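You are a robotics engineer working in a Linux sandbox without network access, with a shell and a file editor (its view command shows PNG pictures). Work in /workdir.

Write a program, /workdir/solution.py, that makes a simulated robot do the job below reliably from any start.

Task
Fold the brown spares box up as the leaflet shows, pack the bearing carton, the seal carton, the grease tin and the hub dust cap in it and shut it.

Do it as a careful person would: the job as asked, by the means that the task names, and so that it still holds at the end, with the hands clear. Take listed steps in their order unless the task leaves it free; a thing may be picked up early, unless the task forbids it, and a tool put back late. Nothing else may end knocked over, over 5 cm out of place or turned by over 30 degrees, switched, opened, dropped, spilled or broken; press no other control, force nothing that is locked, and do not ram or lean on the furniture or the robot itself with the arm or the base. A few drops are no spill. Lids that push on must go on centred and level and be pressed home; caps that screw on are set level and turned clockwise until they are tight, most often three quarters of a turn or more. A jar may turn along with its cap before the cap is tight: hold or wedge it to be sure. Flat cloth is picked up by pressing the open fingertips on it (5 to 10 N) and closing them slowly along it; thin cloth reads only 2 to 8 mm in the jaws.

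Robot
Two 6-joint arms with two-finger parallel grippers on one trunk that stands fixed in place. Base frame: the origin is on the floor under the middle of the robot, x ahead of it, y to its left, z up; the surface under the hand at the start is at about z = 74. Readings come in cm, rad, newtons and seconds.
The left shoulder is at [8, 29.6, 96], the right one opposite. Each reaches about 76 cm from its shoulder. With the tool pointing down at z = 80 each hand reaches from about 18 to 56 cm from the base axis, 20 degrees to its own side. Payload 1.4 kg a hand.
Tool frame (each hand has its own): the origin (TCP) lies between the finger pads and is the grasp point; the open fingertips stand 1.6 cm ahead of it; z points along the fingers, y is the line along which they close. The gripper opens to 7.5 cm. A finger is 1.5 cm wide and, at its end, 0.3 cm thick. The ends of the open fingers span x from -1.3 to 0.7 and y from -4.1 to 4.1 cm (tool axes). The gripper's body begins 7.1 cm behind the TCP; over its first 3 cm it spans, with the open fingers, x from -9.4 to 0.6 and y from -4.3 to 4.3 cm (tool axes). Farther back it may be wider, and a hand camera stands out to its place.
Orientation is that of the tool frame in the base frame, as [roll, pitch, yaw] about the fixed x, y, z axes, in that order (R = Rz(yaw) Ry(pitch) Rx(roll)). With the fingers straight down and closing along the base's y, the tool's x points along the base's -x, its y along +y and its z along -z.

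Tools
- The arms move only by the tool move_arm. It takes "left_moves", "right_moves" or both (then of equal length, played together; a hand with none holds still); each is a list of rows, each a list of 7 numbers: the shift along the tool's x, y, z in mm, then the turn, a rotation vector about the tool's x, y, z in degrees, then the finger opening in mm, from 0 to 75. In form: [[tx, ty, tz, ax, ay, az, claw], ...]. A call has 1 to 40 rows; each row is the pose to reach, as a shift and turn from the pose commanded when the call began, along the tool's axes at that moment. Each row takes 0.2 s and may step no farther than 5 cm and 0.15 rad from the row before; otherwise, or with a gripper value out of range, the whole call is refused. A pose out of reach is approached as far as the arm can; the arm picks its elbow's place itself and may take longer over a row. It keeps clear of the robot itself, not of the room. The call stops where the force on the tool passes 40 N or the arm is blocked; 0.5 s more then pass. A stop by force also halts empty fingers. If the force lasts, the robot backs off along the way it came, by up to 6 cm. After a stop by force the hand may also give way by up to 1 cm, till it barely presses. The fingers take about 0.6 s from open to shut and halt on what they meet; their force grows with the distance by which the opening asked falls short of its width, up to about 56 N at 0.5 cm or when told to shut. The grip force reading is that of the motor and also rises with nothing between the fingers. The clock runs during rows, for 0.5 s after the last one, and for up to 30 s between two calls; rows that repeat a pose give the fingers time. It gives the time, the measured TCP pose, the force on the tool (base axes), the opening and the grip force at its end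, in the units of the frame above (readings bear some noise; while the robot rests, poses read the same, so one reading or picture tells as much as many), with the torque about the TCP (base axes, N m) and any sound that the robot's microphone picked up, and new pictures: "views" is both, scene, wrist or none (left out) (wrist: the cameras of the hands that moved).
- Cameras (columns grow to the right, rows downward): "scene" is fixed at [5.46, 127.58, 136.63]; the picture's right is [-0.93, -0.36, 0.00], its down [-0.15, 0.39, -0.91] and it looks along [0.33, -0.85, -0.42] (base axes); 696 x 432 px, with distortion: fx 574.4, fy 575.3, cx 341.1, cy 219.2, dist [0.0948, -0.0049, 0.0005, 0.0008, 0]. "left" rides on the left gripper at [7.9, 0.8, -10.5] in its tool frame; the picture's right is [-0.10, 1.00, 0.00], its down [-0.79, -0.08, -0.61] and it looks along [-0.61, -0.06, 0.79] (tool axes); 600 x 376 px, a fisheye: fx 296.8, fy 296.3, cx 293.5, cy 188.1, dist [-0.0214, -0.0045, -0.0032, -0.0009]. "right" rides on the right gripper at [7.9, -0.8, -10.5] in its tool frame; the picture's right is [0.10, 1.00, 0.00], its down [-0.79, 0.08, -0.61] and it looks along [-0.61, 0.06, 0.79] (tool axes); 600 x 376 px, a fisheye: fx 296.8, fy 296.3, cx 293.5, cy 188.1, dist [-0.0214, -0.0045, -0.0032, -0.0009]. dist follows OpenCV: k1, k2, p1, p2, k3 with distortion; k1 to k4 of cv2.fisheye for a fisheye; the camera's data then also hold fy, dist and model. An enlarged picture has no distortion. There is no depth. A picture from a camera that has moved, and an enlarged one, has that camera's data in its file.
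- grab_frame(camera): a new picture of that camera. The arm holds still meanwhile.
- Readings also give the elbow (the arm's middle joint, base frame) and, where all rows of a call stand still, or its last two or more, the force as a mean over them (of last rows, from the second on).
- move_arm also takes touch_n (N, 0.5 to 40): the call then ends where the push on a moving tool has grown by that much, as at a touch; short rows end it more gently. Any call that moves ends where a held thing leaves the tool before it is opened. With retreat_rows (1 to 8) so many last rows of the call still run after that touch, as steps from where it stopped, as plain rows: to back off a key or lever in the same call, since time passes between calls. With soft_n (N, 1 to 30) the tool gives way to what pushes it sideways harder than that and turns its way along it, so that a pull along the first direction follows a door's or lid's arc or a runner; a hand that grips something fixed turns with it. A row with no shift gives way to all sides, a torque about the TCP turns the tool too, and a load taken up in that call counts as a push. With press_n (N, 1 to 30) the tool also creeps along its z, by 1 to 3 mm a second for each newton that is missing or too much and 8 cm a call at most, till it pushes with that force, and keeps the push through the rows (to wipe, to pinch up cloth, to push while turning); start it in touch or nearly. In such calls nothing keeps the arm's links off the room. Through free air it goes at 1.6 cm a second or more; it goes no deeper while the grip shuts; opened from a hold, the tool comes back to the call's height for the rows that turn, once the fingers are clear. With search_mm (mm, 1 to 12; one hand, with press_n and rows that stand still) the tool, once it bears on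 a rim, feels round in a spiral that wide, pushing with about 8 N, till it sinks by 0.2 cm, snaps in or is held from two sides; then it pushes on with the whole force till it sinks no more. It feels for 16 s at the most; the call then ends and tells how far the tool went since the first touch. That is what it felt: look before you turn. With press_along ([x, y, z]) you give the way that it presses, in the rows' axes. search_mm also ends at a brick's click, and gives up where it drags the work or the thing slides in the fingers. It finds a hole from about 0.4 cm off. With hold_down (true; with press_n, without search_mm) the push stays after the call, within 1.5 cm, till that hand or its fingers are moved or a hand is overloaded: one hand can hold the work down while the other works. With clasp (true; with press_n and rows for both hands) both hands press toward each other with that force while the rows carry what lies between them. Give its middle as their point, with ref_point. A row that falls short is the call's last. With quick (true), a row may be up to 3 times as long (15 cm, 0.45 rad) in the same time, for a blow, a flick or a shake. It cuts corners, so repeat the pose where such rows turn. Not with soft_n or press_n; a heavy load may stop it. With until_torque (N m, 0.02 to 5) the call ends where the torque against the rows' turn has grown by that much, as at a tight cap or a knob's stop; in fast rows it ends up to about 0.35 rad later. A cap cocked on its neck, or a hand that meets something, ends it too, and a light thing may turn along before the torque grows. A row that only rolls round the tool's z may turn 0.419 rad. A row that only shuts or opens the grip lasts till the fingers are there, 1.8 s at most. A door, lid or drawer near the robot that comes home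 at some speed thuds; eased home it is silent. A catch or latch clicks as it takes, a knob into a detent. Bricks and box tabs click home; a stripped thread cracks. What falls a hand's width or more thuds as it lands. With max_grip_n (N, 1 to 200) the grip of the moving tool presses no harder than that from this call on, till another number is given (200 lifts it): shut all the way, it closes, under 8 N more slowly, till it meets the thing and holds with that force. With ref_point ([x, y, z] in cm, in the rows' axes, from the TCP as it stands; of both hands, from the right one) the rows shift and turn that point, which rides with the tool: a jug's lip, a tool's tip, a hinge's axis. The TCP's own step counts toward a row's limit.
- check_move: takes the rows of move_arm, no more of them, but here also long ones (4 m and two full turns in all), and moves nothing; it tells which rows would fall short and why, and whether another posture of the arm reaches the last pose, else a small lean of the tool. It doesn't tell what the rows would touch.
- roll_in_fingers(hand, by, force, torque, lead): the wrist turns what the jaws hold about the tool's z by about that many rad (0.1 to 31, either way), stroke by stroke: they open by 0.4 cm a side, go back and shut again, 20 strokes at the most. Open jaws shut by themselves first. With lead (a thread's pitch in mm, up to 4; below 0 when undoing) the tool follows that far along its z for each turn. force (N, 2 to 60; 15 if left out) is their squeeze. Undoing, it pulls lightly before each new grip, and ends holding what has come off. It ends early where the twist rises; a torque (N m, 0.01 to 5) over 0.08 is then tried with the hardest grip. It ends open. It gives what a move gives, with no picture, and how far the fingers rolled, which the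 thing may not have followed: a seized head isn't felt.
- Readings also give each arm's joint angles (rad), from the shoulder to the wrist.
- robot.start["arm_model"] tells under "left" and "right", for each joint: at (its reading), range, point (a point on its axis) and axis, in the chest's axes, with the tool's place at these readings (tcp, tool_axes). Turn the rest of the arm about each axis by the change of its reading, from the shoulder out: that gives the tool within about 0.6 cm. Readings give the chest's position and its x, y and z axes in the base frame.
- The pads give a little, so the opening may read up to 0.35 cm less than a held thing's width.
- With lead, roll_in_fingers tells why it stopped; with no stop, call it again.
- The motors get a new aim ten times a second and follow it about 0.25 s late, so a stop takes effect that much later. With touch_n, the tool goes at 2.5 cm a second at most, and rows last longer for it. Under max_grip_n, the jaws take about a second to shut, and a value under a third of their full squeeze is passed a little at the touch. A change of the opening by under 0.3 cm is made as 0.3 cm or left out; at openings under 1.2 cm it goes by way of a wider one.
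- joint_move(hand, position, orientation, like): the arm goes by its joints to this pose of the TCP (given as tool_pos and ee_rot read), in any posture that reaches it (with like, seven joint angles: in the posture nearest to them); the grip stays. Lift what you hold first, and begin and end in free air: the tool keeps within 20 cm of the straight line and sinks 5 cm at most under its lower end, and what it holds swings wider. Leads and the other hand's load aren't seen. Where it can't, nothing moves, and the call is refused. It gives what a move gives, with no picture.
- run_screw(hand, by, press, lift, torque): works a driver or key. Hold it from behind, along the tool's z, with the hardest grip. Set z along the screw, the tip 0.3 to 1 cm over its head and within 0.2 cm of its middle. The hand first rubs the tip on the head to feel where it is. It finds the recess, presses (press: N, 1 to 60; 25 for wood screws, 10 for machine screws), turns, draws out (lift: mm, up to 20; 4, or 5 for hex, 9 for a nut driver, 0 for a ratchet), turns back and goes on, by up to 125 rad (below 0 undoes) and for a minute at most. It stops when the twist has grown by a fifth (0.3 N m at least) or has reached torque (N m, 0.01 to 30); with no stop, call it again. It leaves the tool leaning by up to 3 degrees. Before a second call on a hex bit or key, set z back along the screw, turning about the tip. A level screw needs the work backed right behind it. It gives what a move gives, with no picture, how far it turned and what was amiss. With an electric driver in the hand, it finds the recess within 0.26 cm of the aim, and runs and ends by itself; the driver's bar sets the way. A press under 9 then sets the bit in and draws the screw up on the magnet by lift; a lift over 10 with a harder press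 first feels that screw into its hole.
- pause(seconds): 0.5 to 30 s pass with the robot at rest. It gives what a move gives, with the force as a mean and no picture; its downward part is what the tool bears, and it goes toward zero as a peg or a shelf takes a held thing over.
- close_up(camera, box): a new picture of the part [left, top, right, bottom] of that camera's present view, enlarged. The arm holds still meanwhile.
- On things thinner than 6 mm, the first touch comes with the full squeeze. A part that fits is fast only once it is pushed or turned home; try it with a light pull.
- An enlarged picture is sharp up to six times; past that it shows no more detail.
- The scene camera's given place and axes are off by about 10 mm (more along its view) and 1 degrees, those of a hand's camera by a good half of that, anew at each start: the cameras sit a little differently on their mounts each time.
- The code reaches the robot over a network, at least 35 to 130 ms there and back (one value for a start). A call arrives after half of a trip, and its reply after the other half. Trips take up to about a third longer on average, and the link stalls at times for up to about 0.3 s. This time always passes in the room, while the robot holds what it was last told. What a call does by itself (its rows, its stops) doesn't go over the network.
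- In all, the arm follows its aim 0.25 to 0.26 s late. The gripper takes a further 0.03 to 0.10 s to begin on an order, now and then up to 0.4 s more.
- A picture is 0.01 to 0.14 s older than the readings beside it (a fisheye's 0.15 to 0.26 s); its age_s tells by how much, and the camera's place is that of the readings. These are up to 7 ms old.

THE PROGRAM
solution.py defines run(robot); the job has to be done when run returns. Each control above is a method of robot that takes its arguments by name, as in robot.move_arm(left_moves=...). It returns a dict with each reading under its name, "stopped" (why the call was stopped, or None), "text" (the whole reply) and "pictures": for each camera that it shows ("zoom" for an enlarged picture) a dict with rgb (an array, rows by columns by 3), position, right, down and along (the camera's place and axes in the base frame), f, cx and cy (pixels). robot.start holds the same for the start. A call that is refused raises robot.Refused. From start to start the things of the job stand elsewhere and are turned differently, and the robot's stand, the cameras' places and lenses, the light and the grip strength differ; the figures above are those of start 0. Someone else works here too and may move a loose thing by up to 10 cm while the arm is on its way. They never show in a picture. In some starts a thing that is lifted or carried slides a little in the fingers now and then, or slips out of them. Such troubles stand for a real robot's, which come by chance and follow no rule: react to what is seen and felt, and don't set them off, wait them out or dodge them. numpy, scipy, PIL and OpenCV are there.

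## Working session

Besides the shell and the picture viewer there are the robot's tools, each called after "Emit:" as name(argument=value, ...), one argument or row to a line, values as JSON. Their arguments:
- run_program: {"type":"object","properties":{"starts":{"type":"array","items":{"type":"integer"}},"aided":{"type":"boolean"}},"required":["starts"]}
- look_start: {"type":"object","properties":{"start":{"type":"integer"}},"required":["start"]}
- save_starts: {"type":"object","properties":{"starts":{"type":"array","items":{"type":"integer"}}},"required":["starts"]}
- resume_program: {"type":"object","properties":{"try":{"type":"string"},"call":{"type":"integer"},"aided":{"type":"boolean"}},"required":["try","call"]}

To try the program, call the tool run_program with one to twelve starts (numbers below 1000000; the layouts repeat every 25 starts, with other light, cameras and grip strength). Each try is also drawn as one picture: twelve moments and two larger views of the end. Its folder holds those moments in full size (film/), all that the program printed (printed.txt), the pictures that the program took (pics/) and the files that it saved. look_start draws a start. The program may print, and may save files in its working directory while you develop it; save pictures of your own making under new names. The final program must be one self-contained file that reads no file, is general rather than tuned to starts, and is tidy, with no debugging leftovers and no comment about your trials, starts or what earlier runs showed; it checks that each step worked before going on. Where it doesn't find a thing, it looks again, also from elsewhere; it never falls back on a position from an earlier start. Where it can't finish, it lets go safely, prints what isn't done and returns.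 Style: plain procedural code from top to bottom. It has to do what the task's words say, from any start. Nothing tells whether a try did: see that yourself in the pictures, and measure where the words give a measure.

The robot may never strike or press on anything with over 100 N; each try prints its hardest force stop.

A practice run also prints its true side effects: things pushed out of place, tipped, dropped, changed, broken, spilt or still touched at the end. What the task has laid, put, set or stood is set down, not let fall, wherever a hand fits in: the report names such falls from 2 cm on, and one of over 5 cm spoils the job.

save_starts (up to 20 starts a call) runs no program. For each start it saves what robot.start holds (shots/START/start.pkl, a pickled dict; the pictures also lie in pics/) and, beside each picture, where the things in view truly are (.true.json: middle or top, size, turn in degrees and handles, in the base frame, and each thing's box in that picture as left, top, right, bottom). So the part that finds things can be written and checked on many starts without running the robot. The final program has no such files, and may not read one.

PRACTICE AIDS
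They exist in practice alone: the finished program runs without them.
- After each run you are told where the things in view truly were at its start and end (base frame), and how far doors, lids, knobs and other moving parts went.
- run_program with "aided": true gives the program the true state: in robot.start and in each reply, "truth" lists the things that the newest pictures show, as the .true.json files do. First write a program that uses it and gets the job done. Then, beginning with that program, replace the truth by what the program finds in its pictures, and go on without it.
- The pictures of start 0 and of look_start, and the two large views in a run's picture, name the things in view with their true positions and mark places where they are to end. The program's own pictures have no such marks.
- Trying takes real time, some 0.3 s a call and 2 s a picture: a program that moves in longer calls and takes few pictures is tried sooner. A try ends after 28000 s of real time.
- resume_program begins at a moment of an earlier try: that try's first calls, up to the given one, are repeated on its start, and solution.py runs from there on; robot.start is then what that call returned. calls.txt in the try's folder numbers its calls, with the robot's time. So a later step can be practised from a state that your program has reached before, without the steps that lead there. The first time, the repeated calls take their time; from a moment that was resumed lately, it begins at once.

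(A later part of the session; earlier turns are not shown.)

```bash
cd /workdir && ls -la . src dev | head -100 && wc -l src/*.py
```

```text
.:
total 100
drwxr-xr-x  9 agent agent  4096 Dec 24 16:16 .
drwxr-xr-x 22 root  root   4096 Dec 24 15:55 ..
drwxr-xr-x  2 agent agent  4096 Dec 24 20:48 __pycache__
drwxr-xr-x  4 agent agent  4096 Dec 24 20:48 dev
drwxr-xr-x  2 agent agent  4096 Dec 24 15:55 pics
drwxr-xr-x 57 agent agent  4096 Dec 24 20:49 runs
drwxr-xr-x 27 agent agent  4096 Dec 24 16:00 shots
-rw-r--r--  1 agent agent 55791 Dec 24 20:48 solution.py
drwxr-xr-x  2 agent agent  4096 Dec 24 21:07 src
drwxr-xr-x  3 agent agent  4096 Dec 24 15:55 start0

dev:
total 240
drwxr-xr-x 4 agent agent  4096 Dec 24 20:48 .
drwxr-xr-x 9 agent agent  4096 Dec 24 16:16 ..
drwxr-xr-x 2 agent agent  4096 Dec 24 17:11 __pycache__
-rw-r--r-- 1 agent agent  5554 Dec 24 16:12 base.py
-rwxr-xr-x 1 agent agent   287 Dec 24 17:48 build.sh
-rw-r--r-- 1 agent agent 10947 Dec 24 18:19 c_act_old.txt
-rw-r--r-- 1 agent agent  3004 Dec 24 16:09 calib0.py
-rw-r--r-- 1 agent agent  2396 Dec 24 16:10 calib1.py
-rw-r--r-- 1 agent agent  1592 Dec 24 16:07 cam.py
-rw-r--r-- 1 agent agent  1309 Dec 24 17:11 coll.py
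-rw-r--r-- 1 agent agent  6360 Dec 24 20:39 dbg.py
-rwxr-xr-x 1 agent agent   365 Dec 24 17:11 dry
-rw-r--r-- 1 agent agent  1284 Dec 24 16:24 e1.py
-rw-r--r-- 1 agent agent   964 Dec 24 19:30 e10.py
-rw-r--r-- 1 agent agent  1680 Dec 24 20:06 e11.py
-rw-r--r-- 1 agent agent  1769 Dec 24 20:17 e12.py
-rw-r--r-- 1 agent agent  5381 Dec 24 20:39 e13.py
-rw-r--r-- 1 agent agent  2390 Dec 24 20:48 e14.py
-rw-r--r-- 1 agent agent   848 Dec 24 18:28 e2.py
-rw-r--r-- 1 agent agent  2092 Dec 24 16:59 e3.py
-rw-r--r-- 1 agent agent  1660 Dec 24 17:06 e4.py
-rw-r--r-- 1 agent agent  2356 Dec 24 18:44 e5.py
-rw-r--r-- 1 agent agent  1847 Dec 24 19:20 e6.py
-rw-r--r-- 1 agent agent   373 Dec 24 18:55 e7.py
-rw-r--r-- 1 agent agent  3433 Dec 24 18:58 e8.py
-rw-r--r-- 1 agent agent   969 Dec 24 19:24 e9.py
-rw-r--r-- 1 agent agent  2638 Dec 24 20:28 f1.py
-rw-r--r-- 1 agent agent  1977 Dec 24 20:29 f2.py
-rw-r--r-- 1 agent agent   599 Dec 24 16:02 kin.py
-rwxr-xr-x 1 agent agent   117 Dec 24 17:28 o
-rw-r--r-- 1 agent agent  2406 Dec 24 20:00 plan.py
-rw-r--r-- 1 agent agent 47041 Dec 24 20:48 sol.py
drwxr-xr-x 2 agent agent  4096 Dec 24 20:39 src_ctx6
-rw-r--r-- 1 agent agent   676 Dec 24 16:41 t1.py
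-rw-r--r-- 1 agent agent  1378 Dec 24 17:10 t2.py
-rw-r--r-- 1 agent agent  1185 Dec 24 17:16 t3.py
-rw-r--r-- 1 agent agent   569 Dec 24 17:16 t4.py
-rw-r--r-- 1 agent agent  1961 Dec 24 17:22 t5.py
-rw-r--r-- 1 agent agent  2433 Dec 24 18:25 t6.py
-rw-r--r-- 1 agent agent   983 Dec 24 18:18 t7.py
-rw-r--r-- 1 agent agent  1744 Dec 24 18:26 t8.py
-rw-r--r-- 1 agent agent  1567 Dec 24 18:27 vk.py
-rwxr-xr-x 1 agent agent  1131 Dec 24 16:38 z
-rwxr-xr-x 1 agent agent  1176 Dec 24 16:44 zc

src:
total 96
drwxr-xr-x 2 agent agent  4096 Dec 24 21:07 .
drwxr-xr-x 9 agent agent  4096 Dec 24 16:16 ..
-rw-r--r-- 1 agent agent 18600 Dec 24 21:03 a_arm.py
-rw-r--r-- 1 agent agent 18963 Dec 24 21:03 b_see.py
-rw-r--r-- 1 agent agent 10879 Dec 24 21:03 c_find.py
-rw-r--r-- 1 agent agent 21748 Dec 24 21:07 d_fold.py
-rw-r--r-- 1 agent agent 11836 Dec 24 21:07 e_run.py
  427 src/a_arm.py
  351 src/b_see.py
  207 src/c_find.py
  429 src/d_fold.py
  294 src/e_run.py
 1708 total
```

```bash
cd /workdir && cat src/a_arm.py
```

```text
"""Fold the brown spares box as its leaflet shows, pack the four parts and shut it.

Lengths are in cm. The box frame has its origin on the table under the middle of the floor panel,
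y toward the lid and x toward the side wall that is nearer to the robot. It is left-handed when the
lid lies to the robot's left, so that both cases are the same with the hands swapped.
"""
import re
from itertools import product

import cv2
import numpy as np
from scipy.ndimage import gaussian_filter, map_coordinates, median_filter
from scipy.optimize import least_squares
from scipy.spatial import cKDTree
from scipy.spatial.distance import cdist
from scipy.spatial.transform import Rotation

TABLE, BODY_FRONT, BODY_TOP, FAR_LIMIT = 74.0, 15.5, 89.5, 70.0
HANDS = ("left", "right")
SIDE = {"left": 1, "right": -1}
OTHER = {"left": "right", "right": "left"}
STATE = {}
ARM = {}


class Failed(Exception):
    """A step could not be done."""


# ---------------------------------------------------------------- geometry

def turn(vector):
    return cv2.Rodrigues(np.asarray(vector, float))[0]


def turn_vector(matrix):
    return Rotation.from_matrix(matrix).as_rotvec()


def about(axis, degrees):
    return turn(unit(axis) * np.radians(degrees))


def unit(vector):
    return np.asarray(vector, float) / np.linalg.norm(vector)


def pose(position, rotation=np.eye(3)):
    matrix = np.eye(4)
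    matrix[:3, :3], matrix[:3, 3] = rotation, position
    return matrix


def nudge(six):
    return pose(six[:3], turn(six[3:]))


def inverse(matrix):
    return pose(-matrix[:3, :3].T @ matrix[:3, 3], matrix[:3, :3].T)


def carry(matrix, points):
    return np.asarray(points, float) @ matrix[:3, :3].T + matrix[:3, 3]


def blend(a, b, share):
    return pose(a[:3, 3] + share * (b[:3, 3] - a[:3, 3]),
                a[:3, :3] @ turn(share * turn_vector(a[:3, :3].T @ b[:3, :3])))


def raised(tool, height):
    return pose(height * Z) @ tool


def backed(tool, distance):
    return tool @ pose(-distance * Z)


def gap(a, b):
    """Distance and angle (rad) between two poses."""
    return np.linalg.norm(a[:3, 3] - b[:3, 3]), np.linalg.norm(turn_vector(a[:3, :3].T @ b[:3, :3]))


def on_table(x, y, yaw):
    return pose([x, y, TABLE], about(Z, yaw))


def wrap(degrees):
    return (degrees + 180) % 360 - 180


X, Y, Z = np.eye(3)
DOWN = np.diag([-1.0, 1.0, -1.0])

# ---------------------------------------------------------------- arm model

JOINT_RANGE = np.array([[-2.58, 3.01], [-1.53, 2.05], [0.45, 3.05], [-1.535, 1.535], [0.04, 3.1], [-2.059, 2.059]])
STIFFNESS = np.array([80.0, 80.0, 80.0, 10.0, 10.0, 10.0])
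# Expected size of each error of an arm: foot (6), joint zeros (6), hand on the wrist (6), play (6), sag (6).
ERROR_SIZE = np.r_[[0.5] * 3, [0.012] * 3, [0.012] * 6, [1.2] * 3, [0.06] * 3, [0.002] * 6,
                   0.0, 0.002, 0.002, 0.012, 0.012, 0.0] + 1e-6
# Balls (x, y, z, radius) that hold the hand behind its fingers, in the tool frame.
HAND_BALLS = np.array([(x, y, -7.8, 1.3) for x in (-0.8, -4.4, -8) for y in (-4, -1.4, 1.4, 4)] +
                      [(-4.4, 0, -10, 3), (-4.4, 0, -13.3, 3), (-4.4, 0, -16.6, 3.8), (1.5, 0, -11, 1.8), (4.8, 0, -11.2, 1.6),
                       (8.3, 0, -11.5, 1.8)])


def joint_lines(hand):
    """A point on each joint's axis, the axis and the joint's reading with the upper arm upright and the tool down."""
    s = SIDE[hand]
    return [((6, 30 * s, 92), -s * Z, 0), ((8, 30 * s, 96), Y, 0), ((8, 30 * s, 122.4), Y, np.pi / 2),
            ((32.5, 30 * s, 128.4), Y, np.pi / 2), ((32.5, 30 * s, 121), s * X, np.pi / 2), ((32.5, 30 * s, 117.5), s * Z, 0)]


def chain(hand, q):
    """Tool pose and joint axes (point, direction) of the ideal arm."""
    link, axes = np.eye(4), []
    for (point, axis, zero), angle in zip(joint_lines(hand), q):
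        axes.append((carry(link, point), link[:3, :3] @ axis))
        rotation = turn(axis * (angle - zero))
        link = link @ pose(point - rotation @ point, rotation)
    return link @ pose([28.1, 30 * SIDE[hand], 104.37], DOWN), axes


def joint_angles(hand, tool):
    """Joint angles of the ideal arm for a tool pose; the elbow is stretched where it is too far."""
    s = SIDE[hand]
    wrist = carry(tool, [-4.4, 0, -16.63]) - [6, 30 * s, 96]
    heading = np.arctan2(wrist[1], wrist[0])
    back = turn(-heading * Z)
    wrist, x, z = back @ wrist, back @ tool[:3, 0], back @ tool[:3, 2]
    link = unit([z[0], 0, z[2]])
    reach = wrist - 7.4 * link - 2 * X
    upper, fore = 26.4, np.hypot(24.5, 6)
    bend = np.arccos(np.clip((reach[0] ** 2 + reach[2] ** 2 - upper ** 2 - fore ** 2) / (2 * upper * fore), -1, 1))
    q2 = np.arctan2(reach[0], reach[2]) - np.arctan2(fore * np.sin(bend), upper + fore * np.cos(bend))
    q3 = bend + np.arctan2(6, 24.5)
    q4 = np.arctan2(link[0], link[2]) % (2 * np.pi) - q2 - q3
    x0 = np.array([link[2], 0, -link[0]])
    return np.array([-s * heading, q2, q3, q4, np.pi / 2 + s * np.arcsin(z[1]),
                     -s * np.arctan2(x @ np.cross(z, x0), x @ x0)])


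def slack(q):
    """How far the joints are from their ends (rad)."""
    return min(np.min(q - JOINT_RANGE[:, 0]), np.min(JOINT_RANGE[:, 1] - q))


def bearing(hand, point):
    return np.degrees(np.arctan2(point[1] - 30 * SIDE[hand], point[0] - 6))


def span(hand, point):
    return np.hypot(point[0] - 6, point[1] - 30 * SIDE[hand])


def gravity_load(tool, axes):
    wrist = carry(tool, [-4.4, 0, -16.63])
    masses = [((axes[1][0] + axes[2][0]) / 2, 1.4, 2), ((axes[2][0] + axes[3][0]) / 2, 1.0, 3),
              ((axes[3][0] + wrist) / 2, 0.45, 4), (wrist + 5 * tool[:3, 2], 1.0, 6)]
    return np.array([sum(0.0981 * mass * ((at[0] - point[0]) * axis[1] - (at[1] - point[1]) * axis[0])
                         for at, mass, link in masses if link > j) for j, (point, axis) in enumerate(axes)])


def leverage(hand, q, point):
    """Joint torques (N m) for each newton along the base axes at a point of the tool."""
    tool, axes = chain(hand, q)
    return np.array([np.cross(axis, carry(tool, point) - at) for at, axis in axes]) / 100


def true_tool(hand, q, lean, errors=None):
    """Where the tool really is at joint readings q, the joints having last moved the way of lean."""
    e = ARM[hand]["errors"] if errors is None else errors
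    foot, wrist = pose([6, 30 * SIDE[hand], 92]), pose([-4.4, 0, -12])
    bent = q + e[6:12] + (e[18:24] - 0.002) * lean + e[24:30] * gravity_load(*chain(hand, q))
    return foot @ nudge(e[:6]) @ inverse(foot) @ chain(hand, bent)[0] @ wrist @ nudge(e[12:18]) @ inverse(wrist)


def solve(hand, target):
    """Joint readings at which the real tool is at the target."""
    ideal = target @ ARM[hand]["warp"]
    for _ in range(3):
        q = joint_angles(hand, ideal)
        ARM[hand]["warp"] = inverse(true_tool(hand, q, 0)) @ chain(hand, q)[0]
        ideal = target @ ARM[hand]["warp"]
    return joint_angles(hand, ideal)


def read_tool(hand):
    reading = STATE["reading"]
    return pose(reading[hand + "_tool_pos"], Rotation.from_euler("xyz", reading[hand + "_ee_rot"]).as_matrix())


def read_joints(hand):
    return joint_angles(hand, read_tool(hand))


def read_lean(hand):
    return np.tanh((joint_angles(hand, ARM[hand]["command"]) - read_joints(hand)) / 0.006)


def tool_now(hand):
    return true_tool(hand, read_joints(hand), read_lean(hand))


def opening(hand):
    return STATE["reading"][hand + "_opening"]


# ---------------------------------------------------------------- motion

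def call(name, **arguments):
    try:
        reply = getattr(STATE["robot"], name)(**arguments)
    except STATE["robot"].Refused as refusal:
        raise Failed(f"{name} was refused: {refusal}")
    if "time_s" in reply:
        STATE["reading"] = reply
    STATE["clicks"] += sum(line.count("click") for line in re.findall(r"heard:.*", reply["text"]))
    return reply


def start_arms(robot):
    STATE.update(robot=robot, reading=robot.start, clicks=0)
    for hand in HANDS:
        ARM[hand] = dict(errors=np.zeros(30), warp=np.eye(4), command=read_tool(hand), aim=read_tool(hand),
                         q=read_joints(hand), lean=np.zeros(6), grip=10 * min(opening(hand), 7.5),
                         push=np.zeros(3), touch=1.6 * Z, load=np.zeros((0, 4)),
                         friction=np.array([0.005, 0.016, 0.012, 0.011, 0.009, 0.009]), lost=False)


def play(tracks, **options):
    """Run joint tracks {hand: [(q, grip, push), ...]}, one row per entry, leading each joint by its friction and load."""
    length = max(len(track) for track in tracks.values())
    rows = {}
    for hand, track in tracks.items():
        arm, rows[hand] = ARM[hand], []
        for q, grip, push in track + track[-1:] * (length - len(track)):
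            arm["lean"] = np.clip(arm["lean"] + (q - arm["q"]) / 0.002, -1, 1)
            arm["q"], arm["grip"], arm["push"] = q, grip, push
            led = q + (arm["friction"] + 0.002 - arm["errors"][18:24]) * arm["lean"]
            led = led + leverage(hand, q, arm["touch"]) @ push / STIFFNESS
            rows[hand].append((chain(hand, np.clip(led, *JOINT_RANGE.T))[0], grip))
    done = 0
    while done < length:
        steps, reached, at = {hand: [] for hand in rows}, [], {hand: ARM[hand]["command"] for hand in rows}
        for i in range(done, length):
            parts = int(max(max(np.divide(gap(at[hand], rows[hand][i][0]), (4.8, 0.145))) for hand in rows)) + 1
            reached += [i] * (parts - 1) + [i + 1]
            for hand in rows:
                goal, grip = rows[hand][i]
                steps[hand] += [(blend(at[hand], goal, (k + 1) / parts), grip) for k in range(parts)]
                at[hand] = goal
        moves = {}
        for hand in steps:
            shifts = [(inverse(ARM[hand]["command"]) @ goal, grip) for goal, grip in steps[hand][:40]]
            moves[hand + "_moves"] = [[*map(float, 10 * shift[:3, 3]), *map(float, np.degrees(turn_vector(shift[:3, :3]))),
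                                       float(grip)] for shift, grip in shifts]
            ARM[hand]["command"] = steps[hand][:40][-1][0]
        reply = call("move_arm", views="none", **moves, **options)
        done, stop = reached[:40][-1], reply["stopped"] or ""
        if stop or "out of reach" in reply["text"]:
            print("cut short:", stop or reply["text"][:300])  # dev
            for hand in steps:
                ARM[hand].update(command=read_tool(hand), lost=True)
            row = re.search(r"row (\d+)", stop)
            if "held thing left" in stop and row:
                done = reached[min(int(row[1]), len(reached)) - 1]
            else:
                for hand in steps:
                    ARM[hand].update(aim=tool_now(hand), q=read_joints(hand), push=np.zeros(3))
                raise Failed("a move was cut short: " + (stop or "out of reach"))


def find_command(hand):
    """After a stop the commanded pose is known only roughly: set it anew, in free air."""
    if ARM[hand]["lost"]:
        command = ARM[hand]["command"]
        call("joint_move", hand=hand, position=command[:3, 3].tolist(),
             orientation=Rotation.from_matrix(command[:3, :3]).as_euler("xyz").tolist())
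        ARM[hand]["lost"] = False


def go(paths, speed=8.0, rest=0, **options):
    """Follow straight lines through {hand: [pose or (pose, grip, push), ...]} at speed cm/s, the hands in step."""
    tracks = {hand: [] for hand in paths}
    now = {hand: (ARM[hand]["aim"], ARM[hand]["grip"], ARM[hand]["push"]) for hand in paths}
    for i in range(max(map(len, paths.values()))):
        goals = {}
        for hand, path in paths.items():
            goal = path[min(i, len(path) - 1)]
            goal = goal if isinstance(goal, tuple) else (goal,)
            goals[hand] = goal + now[hand][len(goal):]
        lengths = [max(*np.multiply(gap(now[hand][0], goal), (1, 14)), abs(grip - now[hand][1]) / 20,
                       np.linalg.norm(push - now[hand][2]) / 8) for hand, (goal, grip, push) in goals.items()]
        count = max(1, int(np.ceil(max(lengths) / (0.2 * speed) - 1e-6)))
        for hand, (goal, grip, push) in goals.items():
            for share in np.arange(1, count + 1) / count:
                q = solve(hand, blend(now[hand][0], goal, share))
                if slack(q) < -0.12:
                    raise Failed(f"the {hand} hand is at the end of its reach")
                tracks[hand].append((q, now[hand][1] + share * (grip - now[hand][1]), now[hand][2] + share * (push - now[hand][2])))
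        now = goals
    for hand in paths:
        ARM[hand]["aim"] = now[hand][0]
    play({hand: track + track[-1:] * rest for hand, track in tracks.items()}, **options)


def finger_balls(width):
    """Balls (x, y, z, radius) that hold the fingers at an opening, in the tool frame."""
    one = np.array([(0, 0.3, 0.9, 0.8), (-0.3, 0.5, -1.2, 1), (-2.3, 0.4, -0.9, 0.8), (-0.5, 0.9, -3.5, 1.3),
                    (-4.4, 0.5, -2.9, 1.1), (-0.8, 1.1, -5.7, 1.5), (-4.4, 1.1, -5.5, 1.6), (-8, 1, -5.2, 1.5)])
    one[:, 1] += width / 2
    return np.vstack([one, one * [1, -1, 1, 1]])


def arm_balls(hand, track, width):
    """Centres (for each row of joint angles) and radii of balls that hold the arm and what it carries."""
    track = np.atleast_2d(track)
    link, links = np.eye(4), []
    for (point, axis, zero), angles in zip(joint_lines(hand), track.T):
        step = np.tile(np.eye(4), (len(track), 1, 1))
        step[:, :3, :3] = Rotation.from_rotvec(np.outer(angles - zero, axis)).as_matrix()
        step[:, :3, 3] = point - step[:, :3, :3] @ point
        link = link @ step
        links.append(link)
    s = SIDE[hand]
    hand_balls = np.vstack([finger_balls(width), HAND_BALLS, ARM[hand]["load"]])
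    tool = pose([28.1, 30 * s, 104.37], DOWN) @ inverse(ARM[hand]["warp"])
    parts = [(1, [(8, 30 * s, z, 4.8) for z in (109, 116, 122.4)]),
             (2, [(8 + 24.5 * share, 30 * s, 122.4 + 6 * share, 4) for share in np.linspace(0.2, 1, 6)]),
             (3, [(32.5, 30 * s, 124.5, 3.4), (35.5, 30 * s, 121, 4), (38.5, 30 * s, 121, 4)]),
             (5, np.c_[carry(tool, hand_balls[:, :3]), hand_balls[:, 3]])]
    centres = [np.einsum("nij,mj->nmi", links[i][:, :3], np.c_[np.array(balls)[:, :3], np.ones(len(balls))]) for i, balls in parts]
    return np.concatenate(centres, 1), np.concatenate([np.array(balls)[:, 3] for _, balls in parts])


def clearance(hand, track, width, things):
    """For each row of joint angles: the least distance to the things, the table, the robot's body and the other arm."""
    centres, radii = arm_balls(hand, track, width)
    others, other_radii = arm_balls(OTHER[hand], ARM[OTHER[hand]]["q"], ARM[OTHER[hand]]["grip"] / 10)
    arms = cdist(centres.reshape(-1, 3), others[0]) - other_radii
    body = np.hypot(np.maximum(centres[..., 0] - BODY_FRONT, 0), np.maximum(centres[..., 2] - BODY_TOP, 0))
    near = [things.query(centres, distance_upper_bound=9)[0] - 0.3, centres[..., 2] - TABLE + 1, body - 1,
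            FAR_LIMIT - centres[..., 0], arms.min(1).reshape(body.shape) - 1.5]
    return np.min(np.min(near, 0) - radii, 1)


def joint_track(stops, step):
    stops = np.array(stops)
    return np.vstack([np.linspace(a, b, int(np.abs(b - a).max() / step) + 1, endpoint=False)
                      for a, b in zip(stops, stops[1:])] + [stops[-1]])


def route(hand, goal, width):
    """Joint angles to pass on the way to a pose, the shortest found that keeps clear of everything."""
    things, random = cKDTree(obstacles()), np.random.default_rng(0)
    begin, end = ARM[hand]["q"], solve(hand, goal)
    width = max(width, ARM[hand]["grip"] / 10)
    first, last = clearance(hand, [begin, end], width, things)

    def above(q, height):
        return joint_angles(hand, raised(chain(hand, q)[0], height))

    def spare(stops):
        track = joint_track(stops, 0.04)
        travel = 0.04 * np.arange(len(track))
        wanted = np.minimum(2.0, np.minimum(first + 5 * travel, last + 5 * travel[::-1]) - 0.3)
        return np.min(clearance(hand, track, width, things) - wanted)

    ways = [[begin, end]]
    for up, down in product((0, 5, 12, 20), repeat=2):
        ways.append([begin, above(begin, up), above(end, down), end])
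    for _ in range(400):
        up, down = random.choice((0, 5, 12), 2)
        middle = begin + random.uniform(0.2, 0.8) * (end - begin) + random.normal(0, (0.4, 0.3, 0.3, 0.4, 0.4, 0.6))
        ways.append([begin, above(begin, up), middle, above(end, down), end])
    ways = [way for way in ways if all(slack(q) > 0.02 for q in way[1:-1])]
    ways.sort(key=lambda way: np.linalg.norm(np.diff(way, axis=0) * (3, 3, 2, 1, 1, 0.5), axis=1).sum())
    best = (-99, None)
    for way in ways:
        best = max(best, (spare(way), way), key=lambda entry: entry[0])
        if best[0] >= 0:
            break
    if best[0] < 0: print(f"  route {hand} spare {best[0]:.1f} ends {first:.1f} {last:.1f}")  # dev
    if best[0] < -1.7:
        raise Failed(f"the {hand} arm found no free way")
    return best[1]


def swing(hand, goal, grip=None, rest=1):
    """Move freely to a pose, by the joints and round everything in the way."""
    find_command(hand)
    grip = ARM[hand]["grip"] if grip is None else grip
    track = joint_track(route(hand, goal, grip / 10), 0.09)
    ends = [track[-1] + share * (track[-2] - track[-1]) for share in (0.4, 0.1)] + [track[-1]] * (1 + rest)
    ARM[hand]["aim"] = goal
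    play({hand: [(q, grip, np.zeros(3)) for q in [*track[1:-1], *ends]]})


def hand_pose(hand, tip, lean_out=0.0, lean_side=0.0, roll=0.0):
    """Fingertips at a point, turned in degrees from pointing down with the camera toward the shoulder."""
    rotation = about(Z, bearing(hand, tip)) @ about(Y, -lean_out) @ about(X, lean_side) @ about(Z, roll) @ DOWN
    return backed(pose(tip, rotation), 1.6)


def rest_pose(hand):
    return hand_pose(hand, [28, 38 * SIDE[hand], 98])


def to_rest(hand):
    if gap(ARM[hand]["aim"], rest_pose(hand))[0] > 2:
        swing(hand, rest_pose(hand), rest=0)


def back_off():
    """Stop pressing, loosen the grips and lift the hands clear of the work."""
    for hand in HANDS:
        ARM[hand].update(touch=1.6 * Z, load=np.zeros((0, 4)))
        tool = tool_now(hand)
        if tool[2, 3] < TABLE + 22:
            grip = min(10 * opening(hand) + 15, 75)
            for path in ([(tool, grip, 0 * Z), tool, backed(tool, 4)], [raised(backed(tool, 4), 5)]):
                try:
                    go({hand: path}, speed=6)
                except Failed as failure:
                    print(failure)
```

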